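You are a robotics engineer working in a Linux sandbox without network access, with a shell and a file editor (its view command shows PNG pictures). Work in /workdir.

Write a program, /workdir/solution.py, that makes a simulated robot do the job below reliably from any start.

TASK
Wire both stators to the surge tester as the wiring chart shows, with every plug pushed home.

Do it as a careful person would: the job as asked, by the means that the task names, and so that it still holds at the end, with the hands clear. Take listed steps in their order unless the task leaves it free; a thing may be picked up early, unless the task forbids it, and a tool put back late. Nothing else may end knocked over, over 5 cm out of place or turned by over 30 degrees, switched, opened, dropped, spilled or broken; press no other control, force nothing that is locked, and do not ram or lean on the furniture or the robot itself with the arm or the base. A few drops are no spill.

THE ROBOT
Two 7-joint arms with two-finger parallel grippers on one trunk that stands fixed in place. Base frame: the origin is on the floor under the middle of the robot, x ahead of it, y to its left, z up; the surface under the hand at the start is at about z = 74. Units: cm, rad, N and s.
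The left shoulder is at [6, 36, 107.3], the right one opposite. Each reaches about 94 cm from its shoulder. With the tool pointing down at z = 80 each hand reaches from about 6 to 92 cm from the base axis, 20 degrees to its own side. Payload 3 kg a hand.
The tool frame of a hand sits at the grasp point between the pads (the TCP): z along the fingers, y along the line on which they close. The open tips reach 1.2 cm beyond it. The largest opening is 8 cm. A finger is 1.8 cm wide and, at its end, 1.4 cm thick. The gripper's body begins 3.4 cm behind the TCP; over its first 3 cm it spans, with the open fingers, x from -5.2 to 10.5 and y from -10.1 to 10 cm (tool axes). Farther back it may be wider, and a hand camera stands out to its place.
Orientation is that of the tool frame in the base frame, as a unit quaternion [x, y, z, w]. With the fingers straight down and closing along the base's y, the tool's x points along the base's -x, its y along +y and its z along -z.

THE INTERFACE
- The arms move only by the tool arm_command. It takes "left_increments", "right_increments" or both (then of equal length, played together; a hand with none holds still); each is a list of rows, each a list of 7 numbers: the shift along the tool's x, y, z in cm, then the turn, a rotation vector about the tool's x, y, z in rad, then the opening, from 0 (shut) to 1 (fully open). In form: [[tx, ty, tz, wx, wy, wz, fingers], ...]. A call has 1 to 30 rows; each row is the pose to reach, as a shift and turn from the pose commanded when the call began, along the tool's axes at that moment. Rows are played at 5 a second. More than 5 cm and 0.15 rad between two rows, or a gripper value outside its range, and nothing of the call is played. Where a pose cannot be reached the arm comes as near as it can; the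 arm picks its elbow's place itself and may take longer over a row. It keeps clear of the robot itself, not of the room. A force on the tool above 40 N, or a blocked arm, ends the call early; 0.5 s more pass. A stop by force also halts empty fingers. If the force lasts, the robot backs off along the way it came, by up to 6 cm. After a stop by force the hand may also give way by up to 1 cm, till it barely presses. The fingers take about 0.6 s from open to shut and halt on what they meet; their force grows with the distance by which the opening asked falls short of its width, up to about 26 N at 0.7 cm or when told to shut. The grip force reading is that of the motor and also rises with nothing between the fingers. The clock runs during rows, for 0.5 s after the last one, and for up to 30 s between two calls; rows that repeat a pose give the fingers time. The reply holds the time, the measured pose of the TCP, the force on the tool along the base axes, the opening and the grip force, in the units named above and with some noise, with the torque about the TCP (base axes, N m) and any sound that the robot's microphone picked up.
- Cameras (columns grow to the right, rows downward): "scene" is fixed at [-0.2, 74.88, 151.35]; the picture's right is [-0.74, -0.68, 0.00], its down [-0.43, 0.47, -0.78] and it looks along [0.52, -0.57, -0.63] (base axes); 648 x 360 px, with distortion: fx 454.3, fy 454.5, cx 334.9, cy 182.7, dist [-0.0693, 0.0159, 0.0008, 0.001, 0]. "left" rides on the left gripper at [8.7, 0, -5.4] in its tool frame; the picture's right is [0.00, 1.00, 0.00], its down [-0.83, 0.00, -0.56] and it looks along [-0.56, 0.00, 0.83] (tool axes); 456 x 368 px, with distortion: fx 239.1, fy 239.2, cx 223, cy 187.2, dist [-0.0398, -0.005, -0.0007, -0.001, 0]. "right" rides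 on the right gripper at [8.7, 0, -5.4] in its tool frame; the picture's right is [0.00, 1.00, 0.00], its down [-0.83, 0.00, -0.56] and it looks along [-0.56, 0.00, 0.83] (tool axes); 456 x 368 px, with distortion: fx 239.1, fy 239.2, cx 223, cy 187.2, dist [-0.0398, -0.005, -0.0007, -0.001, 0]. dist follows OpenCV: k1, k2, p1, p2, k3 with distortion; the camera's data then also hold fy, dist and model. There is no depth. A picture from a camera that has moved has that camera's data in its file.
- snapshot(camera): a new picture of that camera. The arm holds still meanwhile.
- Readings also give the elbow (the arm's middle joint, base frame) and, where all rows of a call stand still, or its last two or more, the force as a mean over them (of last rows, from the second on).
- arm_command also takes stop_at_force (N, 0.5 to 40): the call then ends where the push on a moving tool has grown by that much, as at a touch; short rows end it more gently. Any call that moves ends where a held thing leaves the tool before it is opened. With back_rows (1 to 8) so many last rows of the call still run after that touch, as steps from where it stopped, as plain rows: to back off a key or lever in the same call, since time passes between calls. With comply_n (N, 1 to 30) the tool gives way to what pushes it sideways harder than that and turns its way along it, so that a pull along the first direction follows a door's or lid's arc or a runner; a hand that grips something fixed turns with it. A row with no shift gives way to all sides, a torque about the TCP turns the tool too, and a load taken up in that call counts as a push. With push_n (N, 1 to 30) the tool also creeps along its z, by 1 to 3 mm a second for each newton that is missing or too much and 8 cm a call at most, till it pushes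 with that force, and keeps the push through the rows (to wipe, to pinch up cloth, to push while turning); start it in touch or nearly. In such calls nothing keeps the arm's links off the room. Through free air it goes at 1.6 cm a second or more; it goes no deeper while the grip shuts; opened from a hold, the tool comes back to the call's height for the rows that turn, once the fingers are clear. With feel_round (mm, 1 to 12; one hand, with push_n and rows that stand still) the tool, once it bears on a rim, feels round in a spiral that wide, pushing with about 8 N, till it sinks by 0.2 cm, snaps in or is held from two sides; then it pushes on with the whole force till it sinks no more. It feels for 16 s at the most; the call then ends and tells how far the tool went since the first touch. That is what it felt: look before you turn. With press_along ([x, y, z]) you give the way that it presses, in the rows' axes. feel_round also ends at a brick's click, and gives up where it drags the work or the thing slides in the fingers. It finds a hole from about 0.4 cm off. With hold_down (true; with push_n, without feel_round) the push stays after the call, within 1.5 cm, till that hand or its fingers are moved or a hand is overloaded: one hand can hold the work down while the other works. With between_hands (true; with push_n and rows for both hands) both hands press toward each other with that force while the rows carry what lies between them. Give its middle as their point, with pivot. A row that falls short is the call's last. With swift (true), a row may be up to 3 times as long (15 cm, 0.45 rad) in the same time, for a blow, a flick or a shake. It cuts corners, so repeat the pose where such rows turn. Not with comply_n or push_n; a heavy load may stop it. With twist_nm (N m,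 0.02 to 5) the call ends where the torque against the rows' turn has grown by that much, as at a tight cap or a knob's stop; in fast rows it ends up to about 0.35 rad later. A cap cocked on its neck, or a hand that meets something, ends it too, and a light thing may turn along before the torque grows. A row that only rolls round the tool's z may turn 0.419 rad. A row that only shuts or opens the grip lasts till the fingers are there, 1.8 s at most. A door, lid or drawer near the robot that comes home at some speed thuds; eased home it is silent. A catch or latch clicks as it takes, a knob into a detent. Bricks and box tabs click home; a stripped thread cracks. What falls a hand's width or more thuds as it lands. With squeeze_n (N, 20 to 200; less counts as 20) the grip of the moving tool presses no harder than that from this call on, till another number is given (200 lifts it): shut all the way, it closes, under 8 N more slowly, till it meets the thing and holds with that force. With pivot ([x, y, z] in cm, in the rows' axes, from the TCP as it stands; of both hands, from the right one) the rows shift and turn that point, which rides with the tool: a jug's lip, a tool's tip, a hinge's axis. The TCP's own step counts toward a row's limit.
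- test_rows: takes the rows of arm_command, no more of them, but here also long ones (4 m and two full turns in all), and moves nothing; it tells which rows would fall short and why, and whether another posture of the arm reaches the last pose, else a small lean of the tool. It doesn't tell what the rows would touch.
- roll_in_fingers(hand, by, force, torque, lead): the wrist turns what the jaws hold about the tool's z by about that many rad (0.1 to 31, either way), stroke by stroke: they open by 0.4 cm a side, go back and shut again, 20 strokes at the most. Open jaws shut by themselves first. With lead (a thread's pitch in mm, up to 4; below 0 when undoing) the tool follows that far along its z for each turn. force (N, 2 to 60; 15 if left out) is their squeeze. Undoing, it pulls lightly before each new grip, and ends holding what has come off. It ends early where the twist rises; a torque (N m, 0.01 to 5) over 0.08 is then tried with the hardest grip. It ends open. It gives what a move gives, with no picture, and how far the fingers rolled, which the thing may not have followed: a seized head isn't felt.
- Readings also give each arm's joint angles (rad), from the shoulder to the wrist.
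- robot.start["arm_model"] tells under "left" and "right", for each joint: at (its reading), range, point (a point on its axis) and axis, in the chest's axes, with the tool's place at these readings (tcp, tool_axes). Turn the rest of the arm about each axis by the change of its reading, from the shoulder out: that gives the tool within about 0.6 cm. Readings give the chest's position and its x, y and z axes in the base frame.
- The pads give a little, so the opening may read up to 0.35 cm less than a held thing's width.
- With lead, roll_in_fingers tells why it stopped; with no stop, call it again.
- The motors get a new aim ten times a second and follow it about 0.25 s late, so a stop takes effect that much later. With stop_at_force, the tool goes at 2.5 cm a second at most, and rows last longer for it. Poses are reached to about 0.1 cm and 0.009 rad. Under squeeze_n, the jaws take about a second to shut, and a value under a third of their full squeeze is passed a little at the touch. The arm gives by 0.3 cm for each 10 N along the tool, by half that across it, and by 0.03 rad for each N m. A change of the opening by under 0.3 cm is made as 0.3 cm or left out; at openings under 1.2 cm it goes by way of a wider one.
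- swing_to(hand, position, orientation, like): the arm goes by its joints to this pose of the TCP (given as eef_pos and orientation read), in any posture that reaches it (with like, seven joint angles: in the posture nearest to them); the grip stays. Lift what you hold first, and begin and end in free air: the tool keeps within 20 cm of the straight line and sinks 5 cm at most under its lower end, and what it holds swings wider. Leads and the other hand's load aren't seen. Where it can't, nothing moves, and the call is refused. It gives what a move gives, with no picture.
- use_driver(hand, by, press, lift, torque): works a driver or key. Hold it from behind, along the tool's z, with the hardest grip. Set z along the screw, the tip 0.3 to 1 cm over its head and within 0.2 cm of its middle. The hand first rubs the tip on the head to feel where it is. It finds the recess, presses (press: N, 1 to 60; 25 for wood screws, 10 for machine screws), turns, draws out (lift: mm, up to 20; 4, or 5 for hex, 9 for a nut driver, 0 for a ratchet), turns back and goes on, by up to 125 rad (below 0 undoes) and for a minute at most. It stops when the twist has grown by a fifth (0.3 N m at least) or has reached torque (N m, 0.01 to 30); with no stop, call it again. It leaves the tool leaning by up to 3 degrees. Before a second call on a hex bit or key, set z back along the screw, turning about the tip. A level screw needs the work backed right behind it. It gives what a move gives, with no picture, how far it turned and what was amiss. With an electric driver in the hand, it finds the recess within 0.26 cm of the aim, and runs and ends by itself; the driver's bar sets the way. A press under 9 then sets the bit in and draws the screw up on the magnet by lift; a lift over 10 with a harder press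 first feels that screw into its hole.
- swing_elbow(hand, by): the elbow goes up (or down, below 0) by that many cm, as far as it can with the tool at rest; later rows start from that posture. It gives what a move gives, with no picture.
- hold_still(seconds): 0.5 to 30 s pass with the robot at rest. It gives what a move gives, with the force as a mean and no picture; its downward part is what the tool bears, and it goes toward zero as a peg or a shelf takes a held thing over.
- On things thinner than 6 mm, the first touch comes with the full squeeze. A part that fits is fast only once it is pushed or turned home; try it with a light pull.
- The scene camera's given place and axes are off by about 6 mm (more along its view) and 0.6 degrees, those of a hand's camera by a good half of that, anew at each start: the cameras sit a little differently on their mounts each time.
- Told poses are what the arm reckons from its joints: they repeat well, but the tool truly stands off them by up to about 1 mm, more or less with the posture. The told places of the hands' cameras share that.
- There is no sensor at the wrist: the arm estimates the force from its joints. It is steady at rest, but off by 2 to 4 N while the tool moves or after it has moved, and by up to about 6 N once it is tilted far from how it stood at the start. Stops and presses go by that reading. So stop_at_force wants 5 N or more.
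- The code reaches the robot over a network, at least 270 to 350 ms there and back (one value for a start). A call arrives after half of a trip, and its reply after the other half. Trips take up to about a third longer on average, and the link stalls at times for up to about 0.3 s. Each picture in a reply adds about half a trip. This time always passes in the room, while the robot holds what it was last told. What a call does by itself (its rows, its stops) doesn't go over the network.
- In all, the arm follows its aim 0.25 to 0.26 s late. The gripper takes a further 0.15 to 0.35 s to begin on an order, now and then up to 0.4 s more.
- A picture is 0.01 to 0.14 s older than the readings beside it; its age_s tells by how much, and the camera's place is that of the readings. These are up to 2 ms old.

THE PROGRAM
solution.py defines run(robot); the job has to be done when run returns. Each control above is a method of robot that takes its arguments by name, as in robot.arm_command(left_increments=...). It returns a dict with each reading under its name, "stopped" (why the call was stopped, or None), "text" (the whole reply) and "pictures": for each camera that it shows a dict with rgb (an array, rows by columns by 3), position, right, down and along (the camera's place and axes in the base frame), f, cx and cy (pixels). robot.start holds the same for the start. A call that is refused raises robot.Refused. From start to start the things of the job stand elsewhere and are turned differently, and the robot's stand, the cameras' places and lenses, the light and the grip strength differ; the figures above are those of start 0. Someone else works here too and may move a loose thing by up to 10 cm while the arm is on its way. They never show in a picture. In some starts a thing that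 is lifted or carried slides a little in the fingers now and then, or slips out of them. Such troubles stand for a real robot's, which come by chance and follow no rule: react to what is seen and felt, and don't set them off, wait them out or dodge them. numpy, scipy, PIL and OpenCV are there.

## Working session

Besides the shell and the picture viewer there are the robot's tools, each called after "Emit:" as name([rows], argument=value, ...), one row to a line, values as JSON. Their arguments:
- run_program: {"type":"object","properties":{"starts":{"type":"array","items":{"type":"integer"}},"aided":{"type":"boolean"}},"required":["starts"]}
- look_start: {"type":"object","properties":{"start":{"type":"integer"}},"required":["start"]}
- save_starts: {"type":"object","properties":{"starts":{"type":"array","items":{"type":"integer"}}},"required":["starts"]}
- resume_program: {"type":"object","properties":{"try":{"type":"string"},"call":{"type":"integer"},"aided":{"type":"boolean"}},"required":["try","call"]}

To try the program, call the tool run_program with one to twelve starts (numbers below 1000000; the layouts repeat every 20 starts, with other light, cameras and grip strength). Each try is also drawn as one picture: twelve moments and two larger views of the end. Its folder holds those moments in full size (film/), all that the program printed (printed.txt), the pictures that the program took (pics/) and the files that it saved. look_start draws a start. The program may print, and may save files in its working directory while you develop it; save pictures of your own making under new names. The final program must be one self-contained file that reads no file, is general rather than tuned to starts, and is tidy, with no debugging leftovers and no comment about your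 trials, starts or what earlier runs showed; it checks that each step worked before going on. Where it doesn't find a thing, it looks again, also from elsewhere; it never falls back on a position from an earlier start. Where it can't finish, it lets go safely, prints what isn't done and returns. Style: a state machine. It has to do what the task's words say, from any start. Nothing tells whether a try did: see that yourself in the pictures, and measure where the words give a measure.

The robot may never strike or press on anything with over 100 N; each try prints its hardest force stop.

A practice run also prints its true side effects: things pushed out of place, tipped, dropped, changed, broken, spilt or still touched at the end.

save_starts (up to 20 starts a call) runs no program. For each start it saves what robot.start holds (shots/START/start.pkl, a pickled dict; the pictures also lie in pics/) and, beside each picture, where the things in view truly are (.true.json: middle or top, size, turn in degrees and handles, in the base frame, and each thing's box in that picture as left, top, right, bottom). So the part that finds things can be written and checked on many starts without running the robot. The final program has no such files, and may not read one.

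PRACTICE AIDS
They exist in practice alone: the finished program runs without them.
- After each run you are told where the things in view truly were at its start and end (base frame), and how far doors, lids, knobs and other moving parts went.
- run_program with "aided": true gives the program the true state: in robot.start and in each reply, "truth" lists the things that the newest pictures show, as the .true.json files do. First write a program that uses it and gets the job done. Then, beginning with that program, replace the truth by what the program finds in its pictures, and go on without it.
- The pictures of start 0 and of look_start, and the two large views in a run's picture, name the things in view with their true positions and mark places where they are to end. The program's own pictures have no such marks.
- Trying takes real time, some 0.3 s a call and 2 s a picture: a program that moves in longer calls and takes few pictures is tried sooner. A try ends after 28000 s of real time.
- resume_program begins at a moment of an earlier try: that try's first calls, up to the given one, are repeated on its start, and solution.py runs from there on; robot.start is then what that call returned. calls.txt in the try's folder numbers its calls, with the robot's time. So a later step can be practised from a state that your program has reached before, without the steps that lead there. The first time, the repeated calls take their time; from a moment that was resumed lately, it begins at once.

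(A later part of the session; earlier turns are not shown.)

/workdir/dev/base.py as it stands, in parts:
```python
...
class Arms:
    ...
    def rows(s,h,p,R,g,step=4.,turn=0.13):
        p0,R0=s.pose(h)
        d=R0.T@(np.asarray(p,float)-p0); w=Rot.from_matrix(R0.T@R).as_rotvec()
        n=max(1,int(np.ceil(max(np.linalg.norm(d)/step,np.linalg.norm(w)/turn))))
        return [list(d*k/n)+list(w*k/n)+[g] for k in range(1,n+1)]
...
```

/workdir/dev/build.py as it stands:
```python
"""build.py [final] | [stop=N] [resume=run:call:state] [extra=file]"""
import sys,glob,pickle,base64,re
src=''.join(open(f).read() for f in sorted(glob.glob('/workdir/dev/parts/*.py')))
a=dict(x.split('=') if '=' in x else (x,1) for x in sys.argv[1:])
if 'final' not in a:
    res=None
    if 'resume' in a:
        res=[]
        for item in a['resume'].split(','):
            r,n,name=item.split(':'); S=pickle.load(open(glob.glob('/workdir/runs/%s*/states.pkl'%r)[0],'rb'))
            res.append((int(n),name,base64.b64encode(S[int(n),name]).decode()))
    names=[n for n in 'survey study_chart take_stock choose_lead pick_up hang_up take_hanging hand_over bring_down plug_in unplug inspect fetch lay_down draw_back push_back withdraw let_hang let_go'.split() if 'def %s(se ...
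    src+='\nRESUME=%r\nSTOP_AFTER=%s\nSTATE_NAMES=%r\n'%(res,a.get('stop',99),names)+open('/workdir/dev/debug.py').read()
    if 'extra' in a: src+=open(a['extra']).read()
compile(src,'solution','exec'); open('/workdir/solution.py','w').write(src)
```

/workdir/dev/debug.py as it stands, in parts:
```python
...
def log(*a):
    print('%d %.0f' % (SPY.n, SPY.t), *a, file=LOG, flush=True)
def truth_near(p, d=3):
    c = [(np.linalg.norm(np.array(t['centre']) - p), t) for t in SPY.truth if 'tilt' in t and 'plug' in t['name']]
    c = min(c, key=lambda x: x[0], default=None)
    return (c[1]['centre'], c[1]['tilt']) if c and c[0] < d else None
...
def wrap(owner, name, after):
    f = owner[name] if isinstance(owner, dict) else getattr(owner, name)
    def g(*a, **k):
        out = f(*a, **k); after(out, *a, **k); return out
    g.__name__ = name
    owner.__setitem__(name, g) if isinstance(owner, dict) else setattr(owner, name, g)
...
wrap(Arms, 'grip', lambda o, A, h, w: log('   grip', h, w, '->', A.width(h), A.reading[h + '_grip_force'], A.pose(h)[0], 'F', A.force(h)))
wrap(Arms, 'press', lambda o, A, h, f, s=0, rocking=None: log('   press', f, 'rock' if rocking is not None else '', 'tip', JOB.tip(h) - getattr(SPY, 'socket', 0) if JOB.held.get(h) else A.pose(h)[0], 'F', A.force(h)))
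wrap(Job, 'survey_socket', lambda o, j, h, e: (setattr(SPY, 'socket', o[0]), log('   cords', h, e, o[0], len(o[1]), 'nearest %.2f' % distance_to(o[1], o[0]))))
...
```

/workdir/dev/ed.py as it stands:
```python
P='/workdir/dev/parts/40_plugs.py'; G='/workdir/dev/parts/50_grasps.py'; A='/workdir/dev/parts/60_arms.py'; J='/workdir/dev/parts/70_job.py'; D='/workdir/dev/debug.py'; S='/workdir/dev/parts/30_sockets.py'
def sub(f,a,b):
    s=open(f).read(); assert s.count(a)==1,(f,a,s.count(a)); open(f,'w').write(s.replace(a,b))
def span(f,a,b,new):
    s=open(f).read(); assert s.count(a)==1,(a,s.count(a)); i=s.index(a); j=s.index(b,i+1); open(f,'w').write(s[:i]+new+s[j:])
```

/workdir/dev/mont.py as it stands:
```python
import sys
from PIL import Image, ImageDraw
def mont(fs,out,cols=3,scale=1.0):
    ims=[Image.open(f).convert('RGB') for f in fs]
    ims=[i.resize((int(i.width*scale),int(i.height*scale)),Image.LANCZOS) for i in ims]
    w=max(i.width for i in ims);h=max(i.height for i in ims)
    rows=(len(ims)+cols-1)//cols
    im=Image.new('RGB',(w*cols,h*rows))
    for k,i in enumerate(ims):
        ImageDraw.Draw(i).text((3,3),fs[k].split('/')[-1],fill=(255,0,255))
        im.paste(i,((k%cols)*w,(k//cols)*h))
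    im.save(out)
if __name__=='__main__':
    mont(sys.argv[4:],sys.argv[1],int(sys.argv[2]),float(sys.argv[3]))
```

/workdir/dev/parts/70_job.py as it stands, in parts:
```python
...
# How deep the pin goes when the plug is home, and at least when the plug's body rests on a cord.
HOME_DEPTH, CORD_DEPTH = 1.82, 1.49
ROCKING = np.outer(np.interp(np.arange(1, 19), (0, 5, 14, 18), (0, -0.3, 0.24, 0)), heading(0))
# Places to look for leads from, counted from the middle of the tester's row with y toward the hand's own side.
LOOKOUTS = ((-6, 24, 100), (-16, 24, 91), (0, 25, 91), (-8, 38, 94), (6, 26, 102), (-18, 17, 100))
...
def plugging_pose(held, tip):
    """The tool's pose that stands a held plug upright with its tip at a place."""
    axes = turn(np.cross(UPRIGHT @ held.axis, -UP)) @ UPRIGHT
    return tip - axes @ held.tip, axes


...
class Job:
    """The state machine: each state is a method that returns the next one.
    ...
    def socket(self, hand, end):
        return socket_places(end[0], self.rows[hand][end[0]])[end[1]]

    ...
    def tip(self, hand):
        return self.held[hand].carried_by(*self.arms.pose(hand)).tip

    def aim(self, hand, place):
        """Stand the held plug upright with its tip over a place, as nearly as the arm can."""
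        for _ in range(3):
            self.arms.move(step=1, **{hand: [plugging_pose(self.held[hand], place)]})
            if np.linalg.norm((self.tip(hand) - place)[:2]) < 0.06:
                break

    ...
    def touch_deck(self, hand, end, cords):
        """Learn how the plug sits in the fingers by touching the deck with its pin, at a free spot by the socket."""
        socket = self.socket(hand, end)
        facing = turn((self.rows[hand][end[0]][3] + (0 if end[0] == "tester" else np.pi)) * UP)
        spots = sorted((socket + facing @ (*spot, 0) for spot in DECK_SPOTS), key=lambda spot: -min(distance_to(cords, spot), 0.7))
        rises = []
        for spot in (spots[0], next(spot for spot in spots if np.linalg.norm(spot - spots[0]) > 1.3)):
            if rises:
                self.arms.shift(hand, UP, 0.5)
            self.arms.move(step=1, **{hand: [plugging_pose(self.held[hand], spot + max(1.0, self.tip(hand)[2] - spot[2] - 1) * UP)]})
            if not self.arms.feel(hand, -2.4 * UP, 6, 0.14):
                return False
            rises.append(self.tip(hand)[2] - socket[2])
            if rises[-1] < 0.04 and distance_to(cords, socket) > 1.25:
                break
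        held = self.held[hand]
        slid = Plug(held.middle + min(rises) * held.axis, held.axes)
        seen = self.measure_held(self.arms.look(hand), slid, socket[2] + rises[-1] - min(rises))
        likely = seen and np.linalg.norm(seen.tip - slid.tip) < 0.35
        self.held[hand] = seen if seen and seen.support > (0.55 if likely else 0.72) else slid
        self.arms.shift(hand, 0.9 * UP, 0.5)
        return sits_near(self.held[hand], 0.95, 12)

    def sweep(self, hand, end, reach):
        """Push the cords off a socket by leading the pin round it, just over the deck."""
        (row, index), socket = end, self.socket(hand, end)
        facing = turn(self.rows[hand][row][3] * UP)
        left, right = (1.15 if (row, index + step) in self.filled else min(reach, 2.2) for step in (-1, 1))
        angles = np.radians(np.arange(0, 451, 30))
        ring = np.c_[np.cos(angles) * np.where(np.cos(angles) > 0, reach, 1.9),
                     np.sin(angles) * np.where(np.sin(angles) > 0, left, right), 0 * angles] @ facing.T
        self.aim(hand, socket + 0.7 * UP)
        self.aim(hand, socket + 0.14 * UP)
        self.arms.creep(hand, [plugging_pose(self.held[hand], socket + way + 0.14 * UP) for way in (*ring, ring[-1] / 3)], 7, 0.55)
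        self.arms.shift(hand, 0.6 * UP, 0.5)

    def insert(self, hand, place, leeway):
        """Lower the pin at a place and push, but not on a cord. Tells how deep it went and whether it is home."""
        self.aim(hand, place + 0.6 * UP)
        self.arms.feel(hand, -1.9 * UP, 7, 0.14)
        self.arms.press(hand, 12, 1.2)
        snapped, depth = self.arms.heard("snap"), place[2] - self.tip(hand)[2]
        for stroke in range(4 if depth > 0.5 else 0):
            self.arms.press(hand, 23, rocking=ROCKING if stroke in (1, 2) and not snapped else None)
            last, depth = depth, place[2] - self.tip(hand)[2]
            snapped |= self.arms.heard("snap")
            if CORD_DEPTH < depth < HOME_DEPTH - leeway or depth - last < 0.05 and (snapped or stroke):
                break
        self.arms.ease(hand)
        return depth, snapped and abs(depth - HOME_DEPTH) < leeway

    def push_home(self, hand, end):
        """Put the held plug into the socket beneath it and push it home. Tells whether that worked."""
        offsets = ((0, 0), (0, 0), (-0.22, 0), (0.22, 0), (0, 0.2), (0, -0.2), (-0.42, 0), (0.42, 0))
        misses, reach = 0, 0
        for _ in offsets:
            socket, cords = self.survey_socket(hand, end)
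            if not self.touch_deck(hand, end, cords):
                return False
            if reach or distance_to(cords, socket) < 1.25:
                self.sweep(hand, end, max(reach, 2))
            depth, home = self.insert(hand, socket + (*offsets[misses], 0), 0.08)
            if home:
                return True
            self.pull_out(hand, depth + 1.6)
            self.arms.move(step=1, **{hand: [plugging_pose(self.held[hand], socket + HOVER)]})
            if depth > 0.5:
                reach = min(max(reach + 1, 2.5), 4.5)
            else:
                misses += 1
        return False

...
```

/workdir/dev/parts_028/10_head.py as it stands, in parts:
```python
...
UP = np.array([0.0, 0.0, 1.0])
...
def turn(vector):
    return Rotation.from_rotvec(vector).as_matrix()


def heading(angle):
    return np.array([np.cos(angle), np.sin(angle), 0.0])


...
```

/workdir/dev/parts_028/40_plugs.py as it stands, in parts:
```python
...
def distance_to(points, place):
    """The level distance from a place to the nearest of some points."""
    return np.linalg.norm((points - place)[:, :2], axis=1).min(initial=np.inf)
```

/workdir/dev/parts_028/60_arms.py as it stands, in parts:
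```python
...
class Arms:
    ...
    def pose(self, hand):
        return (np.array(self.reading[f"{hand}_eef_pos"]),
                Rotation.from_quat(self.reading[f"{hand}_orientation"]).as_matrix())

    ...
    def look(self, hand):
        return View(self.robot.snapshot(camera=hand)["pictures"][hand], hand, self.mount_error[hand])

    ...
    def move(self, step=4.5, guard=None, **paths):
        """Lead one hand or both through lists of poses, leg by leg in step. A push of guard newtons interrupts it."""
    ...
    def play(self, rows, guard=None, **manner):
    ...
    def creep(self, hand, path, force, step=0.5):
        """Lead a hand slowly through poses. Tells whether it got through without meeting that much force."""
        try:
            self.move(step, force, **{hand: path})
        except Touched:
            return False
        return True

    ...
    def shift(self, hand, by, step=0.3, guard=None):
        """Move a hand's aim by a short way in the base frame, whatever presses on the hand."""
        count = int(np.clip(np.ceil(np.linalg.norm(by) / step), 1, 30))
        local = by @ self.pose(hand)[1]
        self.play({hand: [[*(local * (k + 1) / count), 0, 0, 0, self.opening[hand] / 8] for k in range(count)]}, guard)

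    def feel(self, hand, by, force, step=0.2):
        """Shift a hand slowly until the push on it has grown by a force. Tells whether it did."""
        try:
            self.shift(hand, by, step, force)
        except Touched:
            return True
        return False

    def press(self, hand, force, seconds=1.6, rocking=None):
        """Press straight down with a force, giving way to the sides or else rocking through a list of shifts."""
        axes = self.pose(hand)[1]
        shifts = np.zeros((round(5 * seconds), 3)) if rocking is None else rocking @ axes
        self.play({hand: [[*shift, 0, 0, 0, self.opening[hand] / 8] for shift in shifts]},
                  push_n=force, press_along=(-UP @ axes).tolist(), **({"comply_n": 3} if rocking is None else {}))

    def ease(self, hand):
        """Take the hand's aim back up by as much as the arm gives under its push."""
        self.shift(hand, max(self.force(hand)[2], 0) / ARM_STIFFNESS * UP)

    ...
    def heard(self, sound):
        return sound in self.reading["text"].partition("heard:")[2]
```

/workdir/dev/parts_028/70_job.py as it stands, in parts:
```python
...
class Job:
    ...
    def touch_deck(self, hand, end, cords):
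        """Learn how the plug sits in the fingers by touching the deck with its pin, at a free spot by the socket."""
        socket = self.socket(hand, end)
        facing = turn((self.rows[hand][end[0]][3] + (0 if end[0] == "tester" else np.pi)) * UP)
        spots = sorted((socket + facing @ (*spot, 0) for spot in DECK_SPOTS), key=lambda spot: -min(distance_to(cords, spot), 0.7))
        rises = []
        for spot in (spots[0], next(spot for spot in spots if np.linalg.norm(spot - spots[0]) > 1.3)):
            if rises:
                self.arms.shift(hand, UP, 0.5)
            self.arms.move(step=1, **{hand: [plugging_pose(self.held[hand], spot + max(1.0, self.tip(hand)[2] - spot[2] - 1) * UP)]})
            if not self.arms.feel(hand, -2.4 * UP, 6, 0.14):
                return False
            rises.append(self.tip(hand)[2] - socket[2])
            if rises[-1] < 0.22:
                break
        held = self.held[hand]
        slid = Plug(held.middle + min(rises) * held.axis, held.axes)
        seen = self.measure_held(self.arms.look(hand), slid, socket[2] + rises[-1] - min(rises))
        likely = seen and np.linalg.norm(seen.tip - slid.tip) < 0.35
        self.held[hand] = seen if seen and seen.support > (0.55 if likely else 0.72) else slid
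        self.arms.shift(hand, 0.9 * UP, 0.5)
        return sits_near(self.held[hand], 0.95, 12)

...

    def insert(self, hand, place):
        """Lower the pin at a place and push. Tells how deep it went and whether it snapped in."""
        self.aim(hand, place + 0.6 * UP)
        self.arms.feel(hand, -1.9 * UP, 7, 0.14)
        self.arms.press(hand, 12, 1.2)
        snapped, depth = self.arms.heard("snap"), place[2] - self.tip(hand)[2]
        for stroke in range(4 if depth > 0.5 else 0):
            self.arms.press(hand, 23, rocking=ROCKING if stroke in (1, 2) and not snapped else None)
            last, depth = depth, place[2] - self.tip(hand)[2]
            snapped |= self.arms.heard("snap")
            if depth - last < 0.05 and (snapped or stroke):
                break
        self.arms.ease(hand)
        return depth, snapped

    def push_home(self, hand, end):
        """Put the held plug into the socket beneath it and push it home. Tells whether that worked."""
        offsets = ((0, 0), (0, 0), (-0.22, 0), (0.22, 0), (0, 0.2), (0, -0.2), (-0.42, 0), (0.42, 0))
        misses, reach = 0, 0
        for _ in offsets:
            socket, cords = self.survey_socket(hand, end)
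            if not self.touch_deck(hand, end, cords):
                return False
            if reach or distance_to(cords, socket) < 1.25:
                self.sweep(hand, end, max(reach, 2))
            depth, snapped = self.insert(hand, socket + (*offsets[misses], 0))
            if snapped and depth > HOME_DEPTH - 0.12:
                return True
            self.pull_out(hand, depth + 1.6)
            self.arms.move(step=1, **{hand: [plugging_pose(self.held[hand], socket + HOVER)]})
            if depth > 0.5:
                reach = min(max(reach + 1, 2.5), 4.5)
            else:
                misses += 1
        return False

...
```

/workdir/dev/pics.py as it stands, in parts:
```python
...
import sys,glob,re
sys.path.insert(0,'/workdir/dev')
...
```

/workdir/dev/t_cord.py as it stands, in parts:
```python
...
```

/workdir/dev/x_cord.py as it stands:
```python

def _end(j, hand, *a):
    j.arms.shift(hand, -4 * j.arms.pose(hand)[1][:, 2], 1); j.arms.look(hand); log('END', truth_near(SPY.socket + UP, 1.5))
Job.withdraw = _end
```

```bash
cd /workdir; cut -c1-190 runs/029_start75/log.txt | grep -v " pic \| row "
```

```text
471 0 STATE plug_in (3, 5, 'yellow')
475 1083    cords left ('tester', 3) [68.95 -8.17 79.02] 441 nearest 0.20
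477 1089    feel left [-0.  -0.  -2.4] True at [69.58 -8.21 83.31] F [ 0.3  2.2 -0.5] tip [ 1.32 -0.04  0.13] ([70.2, -8.1, 81.9], 1)
480 1094    feel left [-0.  -0.  -2.4] True at [68.76 -9.32 83.32] F [ 0.2 -0.2 -0.6] tip [ 0.48 -1.1   0.14] ([69.4, -9.2, 81.9], 1)
481 1094    held left [ 0.11 -0.03  1.14] ax[-0.38 -0.    0.92] s0.57 w 1.12 pinned ('centre', array([69.34, -9.29, 81.92]), 'tilt 2', ([69.4, -9.2, 81.9], 1))
482 1096    touched True [ 0.11 -0.03  1.14] ax[-0.38 -0.    0.92] s0.57
488 1111    swept 2
490 1115    feel left [-0.  -0.  -1.9] True at [68.48 -8.17 83.18] F [1.8 1.7 0.6] tip [ 0.09  0.02 -0.15] ([69.1, -8.1, 81.7], 2)
491 1118    press 12  tip [ 0.1   0.05 -1.17] F [0.9 0.6 8.3]
492 1120    press 23  tip [ 0.11  0.02 -1.55] F [-2.4  3.  21.8]
493 1121    INSERT (3, 5, 'yellow') miss [0. 0. 0.] depth 1.55 False F [ 2.3 -0.8  9. ] ([69.1, -8.1, 80.3], 1)
496 1126    cords left ('tester', 3) [68.97 -8.16 79.02] 453 nearest 0.00
498 1132    feel left [-0.  -0.  -2.4] True at [69.47 -9.02 83.35] F [ 2.6 -1.  -0.6] tip [ 1.05 -0.83  0.02] ([70.1, -9.0, 81.9], 1)
501 1138    feel left [-0.  -0.  -2.4] True at [67.57 -7.39 83.31] F [ 1.5 -0.5  1.4] tip [-0.85  0.8  -0.02] ([68.2, -7.4, 81.9], 1)
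502 1138    held left [ 0.18 -0.    1.15] ax[-0.36  0.    0.93] s0.66 w 1.12 pinned ('centre', array([68.19, -7.39, 81.92]), 'tilt 2', ([68.3, -7.4, 81.9], 1))
503 1140    touched True [ 0.18 -0.    1.15] ax[-0.36  0.    0.93] s0.66
508 1155    swept 2.5
511 1161    feel left [-0.  -0.  -1.9] True at [68.47 -8.15 82.62] F [ 2.2 -0.4 -3.1] tip [ 0.13  0.   -0.7 ] ([69.1, -8.1, 81.2], 1)
512 1164    press 12  tip [ 0.14 -0.03 -1.24] F [-1.9  0.9 11.1]
513 1166    heard snap
513 1166    press 23  tip [ 0.12 -0.08 -1.81] F [-1.1  2.4 22.8]
514 1168    press 23  tip [ 0.13 -0.07 -1.81] F [ 1.1  1.2 22.3]
515 1170    INSERT (3, 5, 'yellow') miss [0. 0. 0.] depth 1.81 True F [ 4.1 -2.6  8.5] ([69.1, -8.1, 80.1], 1)
516 1172    grip left 2.4 -> 2.44 0.1 [68.39 -8.14 81.53] F [2.  1.3 0.2]
518 1174 END ([69.1, -8.1, 80.1], 0)
```

```bash
cd /workdir/dev; python3 - <<'E'
from ed import *
sub(J,"            if rises[-1] < 0.04 and distance_to(cords, socket) > 1.25:\n","            if rises[-1] < 0.22:\n")
sub(J,"ROCKING = np.outer(np.interp(np.arange(1, 19), (0, 5, 14, 18), (0, -0.3, 0.24, 0)), heading(0))\n",
"# The hand's shifts along x, push by push, for a plug that sticks on its way in.\nSWAYS = (0, -0.3, 0.3, 0.24, -0.24, -0.3, 0.3, 0.24, -0.24)\n")
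span(J,"    def insert(self, hand, place, leeway):","    def push_home(self",'''    def insert(self, hand, place):
        """Lower the pin at a place and push, but not on a cord. Tells how deep it went and whether it is home."""
        def push(force, seconds, sway=0):
            self.arms.press(hand, force, seconds, sway * heading(0))
            return place[2] - self.tip(hand)[2], self.arms.heard("snap")

        self.aim(hand, place + 0.6 * UP)
        self.arms.feel(hand, -1.9 * UP, 7, 0.14)
        depth, snapped = push(12, 1.2)
        for sway in SWAYS:
            if 0.5 < depth < CORD_DEPTH and not snapped:
                depth, snapped = push(23, 1 if sway else 1.6, sway)
        if snapped:
            depth, _ = push(23, 1.6)
        self.arms.ease(hand)
        return depth, snapped and abs(depth - HOME_DEPTH) < 0.08

''')
sub(J,"(*offsets[misses], 0), 0.08)","(*offsets[misses], 0))")
span(A,"    def press(self","    def ease(self",'''    def press(self, hand, force, seconds, shift):
        """Press straight down with a force during a shift. With no shift, the hand gives way to the sides."""
        axes, count = self.pose(hand)[1], round(5 * seconds)
        self.play({hand: [[*(shift @ axes * (k + 1) / count), 0, 0, 0, self.opening[hand] / 8] for k in range(count)]},
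                  push_n=force, press_along=(-UP @ axes).tolist(), **({} if shift.any() else {"comply_n": 3}))

''')
sub(D,"lambda o, A, h, f, s=0, rocking=None: log('   press', f, 'rock' if rocking is not None else ''","lambda o, A, h, f, s, shift: log('   press', f, 'rock' if shift.any() else ''")
E
cat >> x_cord.py <<'E'
wrap(Job, 'sweep', lambda o, j, h, e, r: None)
E
python3 build.py resume=$(cat hard.txt) extra=x_cord.py
```

```text
(no output)
```

Emit:
resume_program(try="028_start68", call=665, aided=true)

```text
start 68: the program ran to its end; ended at 1808 s after 134 calls; force stops 0; side effects: none; picture: runs/030_start68/film.png
truly, at the start (base frame, cm): red test lead middle [33.1, 38.2, 74.3]; red plug middle [33.9, 26.6, 74.6], turned 105.0 degrees; red plug middle [37.8, 27.6, 74.6], turned 108.0 degrees; red test lead middle [54.1, -40.1, 74.4]; red plug middle [54.6, -28.7, 74.6], turned -104.0 degrees; red plug middle [58.3, -29.1, 74.6], turned 87.0 degrees; yellow test lead middle [49.6, -33.7, 74.4]; yellow plug middle [46.5, -22.5, 74.6], turned 169.0 degrees; yellow plug middle [50.4, -22.2, 74.6], turned 174.0 degrees; yellow test lead middle [63.4, 36.7, 74.3]; yellow plug middle [63.4, 25.1, 74.6], turned 105.0 degrees; yellow plug middle [67.3, 25.8, 74.6], turned 97.0 degrees; blue test lead middle [69.0, -37.5, 74.3]; blue plug middle [65.9, -26.3, 74.6], turned 89.0 degrees; blue plug middle [69.9, -25.9, 74.6], turned 101.0 degrees; blue test lead middle [48.7, 36.7, 74.3]
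truly, at the end (base frame, cm): red test lead middle [58.7, 1.2, 82.8]; red plug middle [50.6, -1.7, 81.1], turned 84.0 degrees; red plug middle [59.0, 9.6, 80.1], turned -94.0 degrees; red test lead middle [57.4, 18.6, 86.1]; red plug middle [50.6, 14.7, 81.1], turned 98.0 degrees; red plug middle [59.1, 13.4, 80.1], turned -88.0 degrees; yellow test lead middle [50.4, 1.9, 83.0]; yellow plug middle [58.7, 2.0, 80.1], turned -97.0 degrees; yellow plug middle [50.7, -5.5, 81.1], turned 96.0 degrees; yellow test lead middle [51.3, 5.1, 82.3]; yellow plug middle [50.6, 10.9, 81.1], turned -92.0 degrees; yellow plug middle [58.8, 5.8, 80.1], turned 97.0 degrees; blue test lead middle [50.9, -0.5, 81.7]; blue plug middle [58.5, -1.8, 80.1], turned -90.0 degrees; blue plug middle [50.6, 7.1, 81.1], turned 74.0 degrees; blue test lead middle [51.3, -1.9, 83.7]
filled 14 real 1297
```

```bash
cd /workdir; cut -c1-190 runs/030_start68/log.txt | grep -v " pic \| row \| held \|touched"
```

```text
665 0 STATE plug_in (6, 3, 'green')
669 1532    cords left ('fixture', 3) [50.67  3.25 79.96] 944 nearest 0.81
671 1538    feel left [-0.  -0.  -2.4] True at [49.73  4.34 84.25] F [-0.1 -1.   2.3] tip [-0.47  1.07  0.  ] ([50.6, 7.1, 81.1], 1)
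680 1556    swept 2
682 1560    feel left [-0.  -0.  -1.9] True at [50.18  3.23 83.68] F [-1.4 -0.9  2.5] tip [ 0.01 -0.04 -0.57] ([50.6, 7.1, 81.1], 0)
683 1562    press 12  tip [ 0.01 -0.04 -1.22] F [-1.4  1.7 10.9]
684 1565    press 23  tip [-0.01 -0.04 -1.35] F [-1.6  0.8 22.2]
685 1566    press 23 rock tip [-0.01 -0.04 -1.4 ] F [ 3.9 -0.1 22.2]
686 1568    press 23 rock tip [ 0.   -0.03 -1.44] F [-1.   0.7 23.3]
687 1570    press 23 rock tip [ 0.06 -0.05 -1.45] F [-6.5  1.3 21.4]
688 1572    press 23 rock tip [ 0.05 -0.04 -1.45] F [-2.2  1.1 23.6]
689 1574    press 23 rock tip [-0.04 -0.05 -1.48] F [ 4.1 -0.1 22.2]
690 1576    press 23 rock tip [-0.01 -0.02 -1.54] F [-2.6  1.6 22.6]
691 1577    INSERT (6, 3, 'green') miss [0. 0. 0.] depth 1.54 False F [ 3.6 -0.9  1.4] None
694 1581    cords left ('fixture', 3) [50.67  3.25 79.96] 1269 nearest 0.10
696 1587    feel left [-0.  -0.  -2.4] True at [48.85  3.29 84.18] F [-1.2  0.   0.9] tip [-1.33 -0.01 -0.07] ([50.7, 7.1, 81.1], 0)
703 1602    swept 2.5
705 1607    feel left [-0.  -0.  -1.9] True at [50.21  3.24 83.66] F [ 0.3 -0.1  0.9] tip [ 0.06 -0.01 -0.53] ([50.6, 7.1, 81.1], 0)
706 1609    press 12  tip [ 0.06 -0.03 -1.23] F [-1.6  1.9 11.1]
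707 1612    press 23  tip [ 0.07 -0.06 -1.41] F [-0.5  2.5 23. ]
708 1614    press 23 rock tip [ 0.   -0.06 -1.4 ] F [ 4.4  0.9 23. ]
709 1615    press 23 rock tip [-0.01 -0.07 -1.4 ] F [-3.5  2.2 24.1]
710 1617    press 23 rock tip [ 0.04 -0.08 -1.41] F [-8.2  2.5 22.9]
711 1619    press 23 rock tip [ 0.03 -0.09 -1.42] F [-1.4  1.6 23.8]
712 1621    press 23 rock tip [ 0.01 -0.08 -1.43] F [ 3.4  1.3 23.7]
713 1623    press 23 rock tip [-0.   -0.08 -1.47] F [-4.4  2.3 22.7]
714 1624    press 23 rock tip [ 0.04 -0.07 -1.49] F [-9.2  3.5 22.9]
715 1626    INSERT (6, 3, 'green') miss [0. 0. 0.] depth 1.49 False F [-5.5 -0.6  2.6] None
718 1630    cords left ('fixture', 3) [50.67  3.25 79.96] 1163 nearest 0.10
720 1636    feel left [-0.  -0.  -2.4] True at [51.01  3.93 84.17] F [-0.6 -1.4  2.2] tip [ 0.82  0.67 -0.02] ([50.7, 7.1, 81.1], 2)
727 1653    swept 3.5
731 1660    feel left [-0.  -0.  -1.9] True at [50.21  3.32 83.95] F [ 0.2 -0.9  0. ] tip [ 0.02  0.05 -0.23] ([50.6, 7.1, 81.1], 1)
732 1662    press 12  tip [ 0.05  0.02 -1.19] F [ 0.3  2.1 10.2]
733 1665    press 23  tip [ 0.06 -0.01 -1.34] F [-1.8  2.6 24.2]
734 1667    press 23 rock tip [ 0.05 -0.01 -1.35] F [ 3.1  1.3 23.5]
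735 1669    press 23 rock tip [ 0.06 -0.   -1.35] F [-1.3  1.9 21. ]
736 1670    press 23 rock tip [ 0.08  0.01 -1.39] F [-6.7  2.9 22.3]
737 1672    press 23 rock tip [ 0.08 -0.   -1.4 ] F [-1.7  2.2 21.6]
738 1674    press 23 rock tip [ 0.08 -0.02 -1.38] F [ 5.4  2.  23.9]
739 1676    press 23 rock tip [ 0.07 -0.   -1.39] F [-1.   2.5 21.8]
740 1678    press 23 rock tip [ 0.08 -0.   -1.4 ] F [-6.7  4.4 23.3]
741 1680    press 23 rock tip [ 0.09 -0.01 -1.4 ] F [-1.4  3.4 22.4]
742 1681    INSERT (6, 3, 'green') miss [0. 0. 0.] depth 1.40 False F [ 1.5 -1.   3.4] None
745 1684    cords left ('fixture', 3) [50.67  3.25 79.96] 1145 nearest 0.00
747 1690    feel left [-0.  -0.  -2.4] True at [48.88  3.14 84.14] F [-1.2 -0.4  1.9] tip [-1.33 -0.12 -0.04] ([50.7, 7.1, 81.1], 1)
754 1709    swept 4.5
756 1714    feel left [-0.  -0.  -1.9] False at [50.23  3.24 83.06] F [ 0.5 -0.2  1.9] tip [ 0.08 -0.02 -1.08] ([50.6, 7.1, 81.1], 1)
757 1716    press 12  tip [ 0.09  0.   -1.32] F [-0.4  3.  13.6]
758 1719    press 23  tip [ 0.09 -0.03 -1.52] F [-0.7  3.2 22.7]
759 1720    INSERT (6, 3, 'green') miss [0. 0. 0.] depth 1.52 False F [ 3.7 -1.2  1.4] None
762 1724    cords left ('fixture', 3) [50.67  3.25 79.96] 1005 nearest 0.22
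764 1729    feel left [-0.  -0.  -2.4] True at [49.67  2.14 84.13] F [ 0.3 -0.5  1.5] tip [-0.48 -1.14 -0.01] ([50.6, -1.7, 81.1], 0)
771 1748    swept 4.5
773 1753    feel left [-0.  -0.  -1.9] True at [50.19  3.25 83.54] F [ 0.3 -0.4  2.1] tip [ 0.06 -0.06 -0.59] ([50.6, 7.1, 81.1], 1)
774 1755    press 12  tip [ 0.06 -0.05 -1.19] F [ 2.   0.1 10.2]
775 1758    press 23  tip [ 0.06 -0.07 -1.51] F [-1.3  0.8 22.7]
776 1759    INSERT (6, 3, 'green') miss [0. 0. 0.] depth 1.51 False F [ 2.8 -3.4  1.8] None
779 1763    cords left ('fixture', 3) [50.67  3.25 79.96] 964 nearest 0.28
781 1769    feel left [-0.  -0.  -2.4] True at [49.7   2.24 84.13] F [-0.5  0.3  1. ] tip [-0.47 -1.07 -0.01] ([50.6, -1.7, 81.1], 0)
790 1790    swept 4.5
792 1796    feel left [-0.  -0.  -1.9] True at [50.21  3.27 83.04] F [ 3.5 -3.1  2.3] tip [ 0.1  0.  -1.1] ([50.6, 7.1, 81.1], 1)
793 1798    press 12  tip [ 0.11  0.02 -1.22] F [ 1.3 -1.1 11.6]
794 1800    heard snap
794 1800    press 23  tip [ 0.11 -0.02 -1.74] F [ 1.5 -2.5 13.5]
795 1802    press 23  tip [ 0.1  -0.03 -1.78] F [-1.5  1.2 23.2]
796 1804    INSERT (6, 3, 'green') miss [0. 0. 0.] depth 1.78 True F [ 3.5 -4.4 -0.9] None
797 1806    grip left 2.4 -> 2.36 0.2 [50.16  3.11 82.52] F [-1.6 -3.7  4.1]
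799 1808 END None
```

```bash
cd /workdir/dev; python3 t_cord.py /tmp/a.png 030_start68:669 030_start68:694 030_start68:718 030_start68:745 030_start68:762 030_start68:779 ; python3 pics.py 030_start68 /tmp/b.png 2 1.5 667 799; ls ../runs/030_start68/film
```

```text
['/workdir/runs/030_start68/pics/727_left.png', '/workdir/runs/030_start68/pics/862_left.png']
00_0s.png
01_60s.png
02_104s.png
03_172s.png
04_263s.png
05_412s.png
06_576s.png
07_847s.png
08_999s.png
09_1261s.png
10_1476s.png
11_1808s.png
```

View /tmp/a.png

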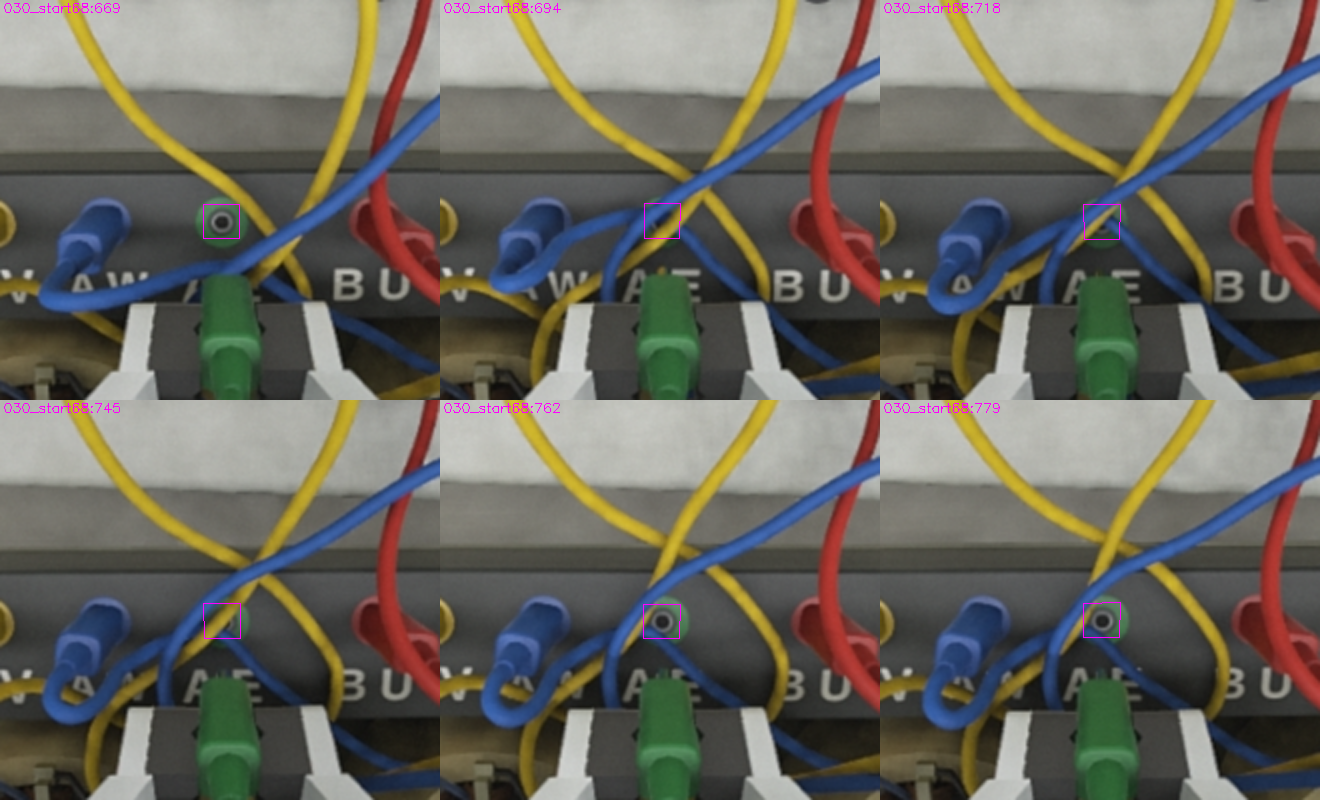

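View /tmp/b.png

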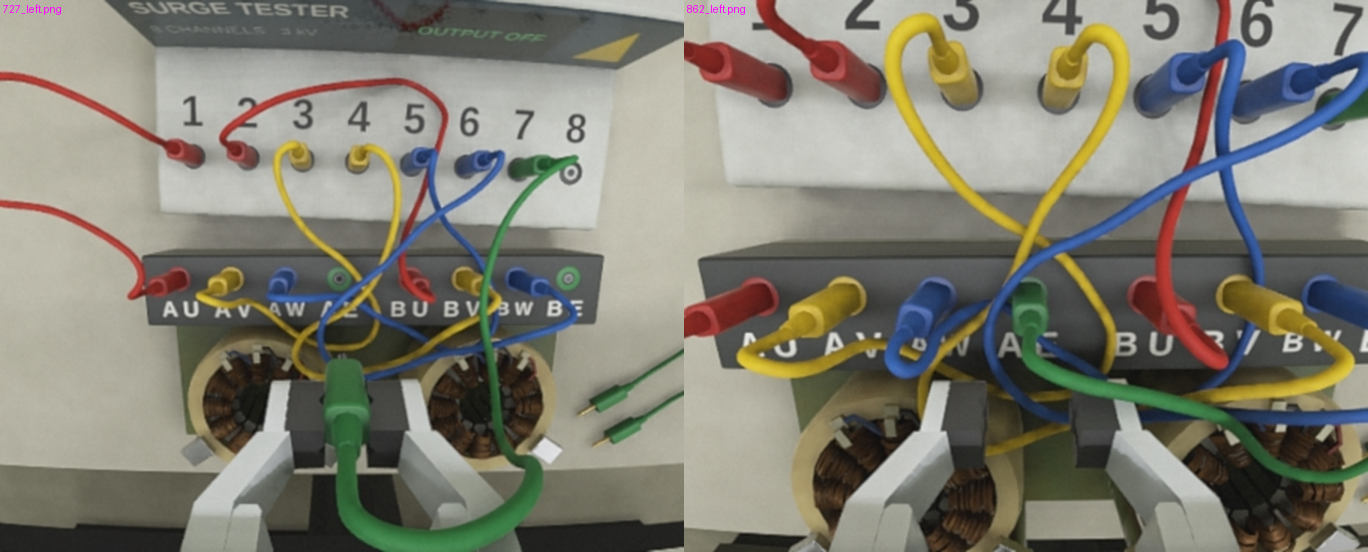

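```bash
cd /workdir/dev; python3 - <<'E'
from ed import *
span(J,"    def sweep(self, hand, end, reach):","    def insert(self",'''    def sweep(self, hand, end, reach):
        """Set the pin down between the cords on a socket and push them off by leading it round, just over the deck.

        Before and behind the row, where no plug stands in the way, it also goes far out to the sides."""
        (row, index), socket = end, self.socket(hand, end)
        left, right = (1.15 if (row, index + step) in self.filled else min(reach, 2.2) for step in (-1, 1))
        back, wide = min(reach, 2.4), min(reach, 3.5) * (reach > 2)
        ring = [(reach, 0), (reach, max(wide, left)), (reach, left), (-back, left), (-back, max(wide, left)),
                (-back, -max(wide, right)), (-back, -right), (reach, -right), (reach, -max(wide, right)), (reach, 0), (0, 0)]
        facing = turn(self.rows[hand][row][3] * UP)
        self.arms.shift(hand, 2.8 * UP, 0.7)
        self.arms.move(step=1, **{hand: [plugging_pose(self.held[hand], socket + height * UP) for height in (3.7, 0.7)]})
        self.aim(hand, socket + 0.14 * UP)
        self.arms.creep(hand, [plugging_pose(self.held[hand], socket + facing @ (*way, 0.14)) for way in ring], 7, 0.55)
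        self.arms.shift(hand, 0.6 * UP, 0.5)

''')
E
python3 build.py resume=$(cat hard.txt) extra=x_cord.py
```

```text
(no output)
```

Emit:
resume_program(try="028_start68", call=665)

```text
start 68: the program ran to its end; ended at 1574 s after 24 calls; force stops 0; side effects: none; picture: runs/031_start68/film.png
truly, at the start (base frame, cm): red test lead middle [33.1, 38.2, 74.3]; red plug middle [33.9, 26.6, 74.6], turned 105.0 degrees; red plug middle [37.8, 27.6, 74.6], turned 108.0 degrees; red test lead middle [54.1, -40.1, 74.4]; red plug middle [54.6, -28.7, 74.6], turned -104.0 degrees; red plug middle [58.3, -29.1, 74.6], turned 87.0 degrees; yellow test lead middle [49.6, -33.7, 74.4]; yellow plug middle [46.5, -22.5, 74.6], turned 169.0 degrees; yellow plug middle [50.4, -22.2, 74.6], turned 174.0 degrees; yellow test lead middle [63.4, 36.7, 74.3]; yellow plug middle [63.4, 25.1, 74.6], turned 105.0 degrees; yellow plug middle [67.3, 25.8, 74.6], turned 97.0 degrees; blue test lead middle [69.0, -37.5, 74.3]; blue plug middle [65.9, -26.3, 74.6], turned 89.0 degrees; blue plug middle [69.9, -25.9, 74.6], turned 101.0 degrees; blue test lead middle [48.7, 36.7, 74.3]
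truly, at the end (base frame, cm): red test lead middle [58.6, 1.2, 82.8]; red plug middle [50.6, -1.7, 81.1], turned 86.0 degrees; red plug middle [59.0, 9.6, 80.1], turned -94.0 degrees; red test lead middle [57.4, 18.5, 86.1]; red plug middle [50.6, 14.7, 81.1], turned 95.0 degrees; red plug middle [59.1, 13.4, 80.1], turned -89.0 degrees; yellow test lead middle [50.5, 2.0, 83.2]; yellow plug middle [58.7, 2.0, 80.1], turned -94.0 degrees; yellow plug middle [50.7, -5.5, 81.1], turned 95.0 degrees; yellow test lead middle [51.1, 5.2, 82.3]; yellow plug middle [50.6, 10.9, 81.1], turned -91.0 degrees; yellow plug middle [58.8, 5.8, 80.1], turned 95.0 degrees; blue test lead middle [51.1, -0.5, 81.8]; blue plug middle [58.5, -1.8, 80.1], turned -90.0 degrees; blue plug middle [50.6, 7.1, 81.1], turned 89.0 degrees; blue test lead middle [51.2, -1.9, 83.7]
filled 14 real 201
```

```bash
cd /workdir; cut -c1-150 runs/031_start68/log.txt | grep -v " pic \| row \| held \|touched"
```

```text
665 0 STATE plug_in (6, 3, 'green')
669 1532    cords left ('fixture', 3) [50.66  3.24 79.96] 964 nearest 0.78
671 1537    feel left [-0.  -0.  -2.4] True at [49.66  4.33 84.26] F [-0.2 -0.9  1.2] tip [-0.53  1.06  0.01] None
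679 1555    swept 2
682 1561    feel left [-0.  -0.  -1.9] True at [50.19  3.28 83.62] F [ 0.4 -0.2  3.5] tip [ 0.01 -0.   -0.64] None
683 1564    press 12  tip [ 0.03  0.01 -1.3 ] F [-3.  -0.9  9.5]
684 1566    heard snap
684 1566    press 23  tip [ 0.04 -0.02 -1.89] F [-3.9  1.8 23.8]
685 1568    press 23  tip [ 0.05 -0.02 -1.89] F [-1.5  1.5 23.1]
686 1570    INSERT (6, 3, 'green') miss [0. 0. 0.] depth 1.89 True F [ 3.2 -3.5 -1.7] None
687 1572    grip left 2.4 -> 2.41 0.0 [50.18  3.25 82.4 ] F [ 0.  -2.4  2.3]
689 1574 END None
```

```bash
cd /workdir/dev; cat > x_cord2.py <<'E'

_insert = Job.insert
COUNT = [0]
def _ins(j, hand, place):
    d, home = _insert(j, hand, place); COUNT[0] += 1
    return d, home and COUNT[0] >= 4
Job.insert = _ins
def _end(j, hand, *a):
    j.arms.shift(hand, -4 * j.arms.pose(hand)[1][:, 2], 1); j.arms.look(hand); log('END', truth_near(SPY.socket + UP, 1.5))
Job.withdraw = _end
E
python3 build.py resume=$(cat hard.txt) extra=x_cord2.py
```

```text
(no output)
```

Emit:
resume_program(try="028_start68", call=665)

```text
start 68: the program ran to its end; ended at 1725 s after 85 calls; force stops 0; side effects: none; picture: runs/032_start68/film.png
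truly, at the start (base frame, cm): red test lead middle [33.1, 38.2, 74.3]; red plug middle [33.9, 26.6, 74.6], turned 105.0 degrees; red plug middle [37.8, 27.6, 74.6], turned 108.0 degrees; red test lead middle [54.1, -40.1, 74.4]; red plug middle [54.6, -28.7, 74.6], turned -104.0 degrees; red plug middle [58.3, -29.1, 74.6], turned 87.0 degrees; yellow test lead middle [49.6, -33.7, 74.4]; yellow plug middle [46.5, -22.5, 74.6], turned 169.0 degrees; yellow plug middle [50.4, -22.2, 74.6], turned 174.0 degrees; yellow test lead middle [63.4, 36.7, 74.3]; yellow plug middle [63.4, 25.1, 74.6], turned 105.0 degrees; yellow plug middle [67.3, 25.8, 74.6], turned 97.0 degrees; blue test lead middle [69.0, -37.5, 74.3]; blue plug middle [65.9, -26.3, 74.6], turned 89.0 degrees; blue plug middle [69.9, -25.9, 74.6], turned 101.0 degrees; blue test lead middle [48.7, 36.7, 74.3]
truly, at the end (base frame, cm): red test lead middle [58.9, 1.0, 82.9]; red plug middle [50.6, -1.7, 81.1], turned 83.0 degrees; red plug middle [59.0, 9.6, 80.1], turned -94.0 degrees; red test lead middle [57.4, 18.6, 86.1]; red plug middle [50.6, 14.7, 81.1], turned 97.0 degrees; red plug middle [59.1, 13.4, 80.1], turned -88.0 degrees; yellow test lead middle [50.7, 1.8, 82.8]; yellow plug middle [58.7, 2.0, 80.1], turned -97.0 degrees; yellow plug middle [50.7, -5.5, 81.1], turned 95.0 degrees; yellow test lead middle [51.7, 4.8, 82.3]; yellow plug middle [50.6, 10.9, 81.1], turned -91.0 degrees; yellow plug middle [58.8, 5.8, 80.1], turned 96.0 degrees; blue test lead middle [50.5, -0.4, 81.8]; blue plug middle [58.5, -1.8, 80.1], turned -90.0 degrees; blue plug middle [50.6, 7.1, 81.1], turned 80.0 degrees; blue test lead middle [51.6, -1.9, 83.2]
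filled 14 real 823
```

```bash
cd /workdir; cut -c1-150 runs/032_start68/log.txt | grep -v " pic \| row \| held \|touched"
```

```text
665 0 STATE plug_in (6, 3, 'green')
669 1532    cords left ('fixture', 3) [50.66  3.24 79.96] 956 nearest 0.81
671 1537    feel left [-0.  -0.  -2.4] True at [49.71  4.34 84.23] F [-0.6 -1.5  1.8] tip [-0.48  1.07 -0.02] None
679 1555    swept 2
681 1560    feel left [-0.  -0.  -1.9] True at [50.19  3.28 83.65] F [-1.4 -1.5  3. ] tip [ 0.03 -0.02 -0.57] None
682 1562    press 12  tip [ 0.01 -0.03 -1.26] F [-0.7  0.7  9.5]
683 1564    heard snap
683 1564    press 23  tip [ 0.02 -0.02 -1.83] F [-0.9  1.4 21.9]
684 1567    press 23  tip [ 0.03 -0.02 -1.83] F [-0.8  1.4 24.3]
685 1568    INSERT (6, 3, 'green') miss [0. 0. 0.] depth 1.83 True F [ 3.5 -3.4 -1. ] None
686 1571    heard pop
688 1572    cords left ('fixture', 3) [50.66  3.24 79.96] 1125 nearest 0.00
690 1578    feel left [-0.  -0.  -2.4] True at [49.63  2.14 84.2 ] F [-0.1 -1.   2.1] tip [-0.54 -1.14 -0.03] None
698 1600    swept 2.5
700 1605    feel left [-0.  -0.  -1.9] True at [50.19  3.3  83.5 ] F [ 0.5 -0.7 -1.4] tip [ 0.08  0.03 -0.71] None
701 1607    press 12  tip [ 0.1   0.02 -1.27] F [-0.7  1.3 11.2]
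702 1610    heard snap
702 1610    press 23  tip [ 0.09 -0.01 -1.82] F [ 0.3  1.1 23.9]
703 1612    press 23  tip [ 0.1  -0.01 -1.82] F [ 0.8  0.9 23.5]
704 1614    INSERT (6, 3, 'green') miss [0. 0. 0.] depth 1.82 True F [ 2.9 -3.4  0.1] None
705 1616    heard pop
707 1618    cords left ('fixture', 3) [50.66  3.24 79.96] 1055 nearest 0.14
709 1623    feel left [-0.  -0.  -2.4] True at [49.63  2.13 84.21] F [-1.5  0.5  0.6] tip [-0.52 -1.13 -0.  ] None
718 1651    swept 3.5
720 1656    feel left [-0.  -0.  -1.9] False at [50.17  3.29 83.08] F [1.6 0.4 4.3] tip [ 0.07 -0.01 -1.14] None
721 1658    press 12  tip [ 0.08 -0.03 -1.3 ] F [ 0.5  2.1 11.7]
722 1661    heard snap
722 1661    press 23  tip [ 0.06 -0.09 -1.81] F [ 0.4  3.2 22.2]
723 1663    press 23  tip [ 0.07 -0.08 -1.81] F [-0.3  1.1 22.7]
724 1665    INSERT (6, 3, 'green') miss [0. 0. 0.] depth 1.81 True F [ 4.1 -3.9  0.3] None
725 1667    heard pop
727 1669    cords left ('fixture', 3) [50.66  3.24 79.96] 695 nearest 0.71
729 1674    feel left [-0.  -0.  -2.4] True at [49.03  2.49 84.22] F [-1.   0.  -0.3] tip [-1.1  -0.81 -0.  ] None
741 1708    swept 4.5
743 1712    feel left [-0.  -0.  -1.9] True at [50.18  3.26 84.1 ] F [ 0.1 -0.2  0.9] tip [ 0.02 -0.01 -0.14] None
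744 1714    press 12  tip [ 0.01  0.   -1.13] F [ 1.6 -0.8  3.1]
745 1716    heard snap
745 1716    press 23  tip [ 0.   -0.05 -1.82] F [-0.4  1.5 23.5]
746 1719    press 23  tip [ 0.   -0.04 -1.82] F [-0.6  1.4 23.3]
747 1720    INSERT (6, 3, 'green') miss [0. 0. 0.] depth 1.82 True F [ 4.7 -3.3  1.3] None
748 1722    grip left 2.4 -> 2.41 0.0 [50.14  3.25 82.45] F [ 0.6 -0.6  0.8]
750 1724 END None
```

```bash
cd /workdir/dev; python3 - <<'E'
from ed import *
sub(J,"HOME_DEPTH, CORD_DEPTH = 1.82, 1.49","HOME_DEPTH, CORD_DEPTH = 1.83, 1.49")
sub(J,"abs(depth - HOME_DEPTH) < 0.08","abs(depth - HOME_DEPTH) < 0.09")
E
python3 build.py final; python3 names.py | grep -v "unused local"; python3 build.py; cp -r parts parts_033
```

```text
unused globals ['run']
unused members View []
unused members Plug []
unused members Obstacles []
unused members Grasp []
unused members Interrupted []
unused members Touched []
unused members Arms []
unused members GiveUp []
unused members Job []
```

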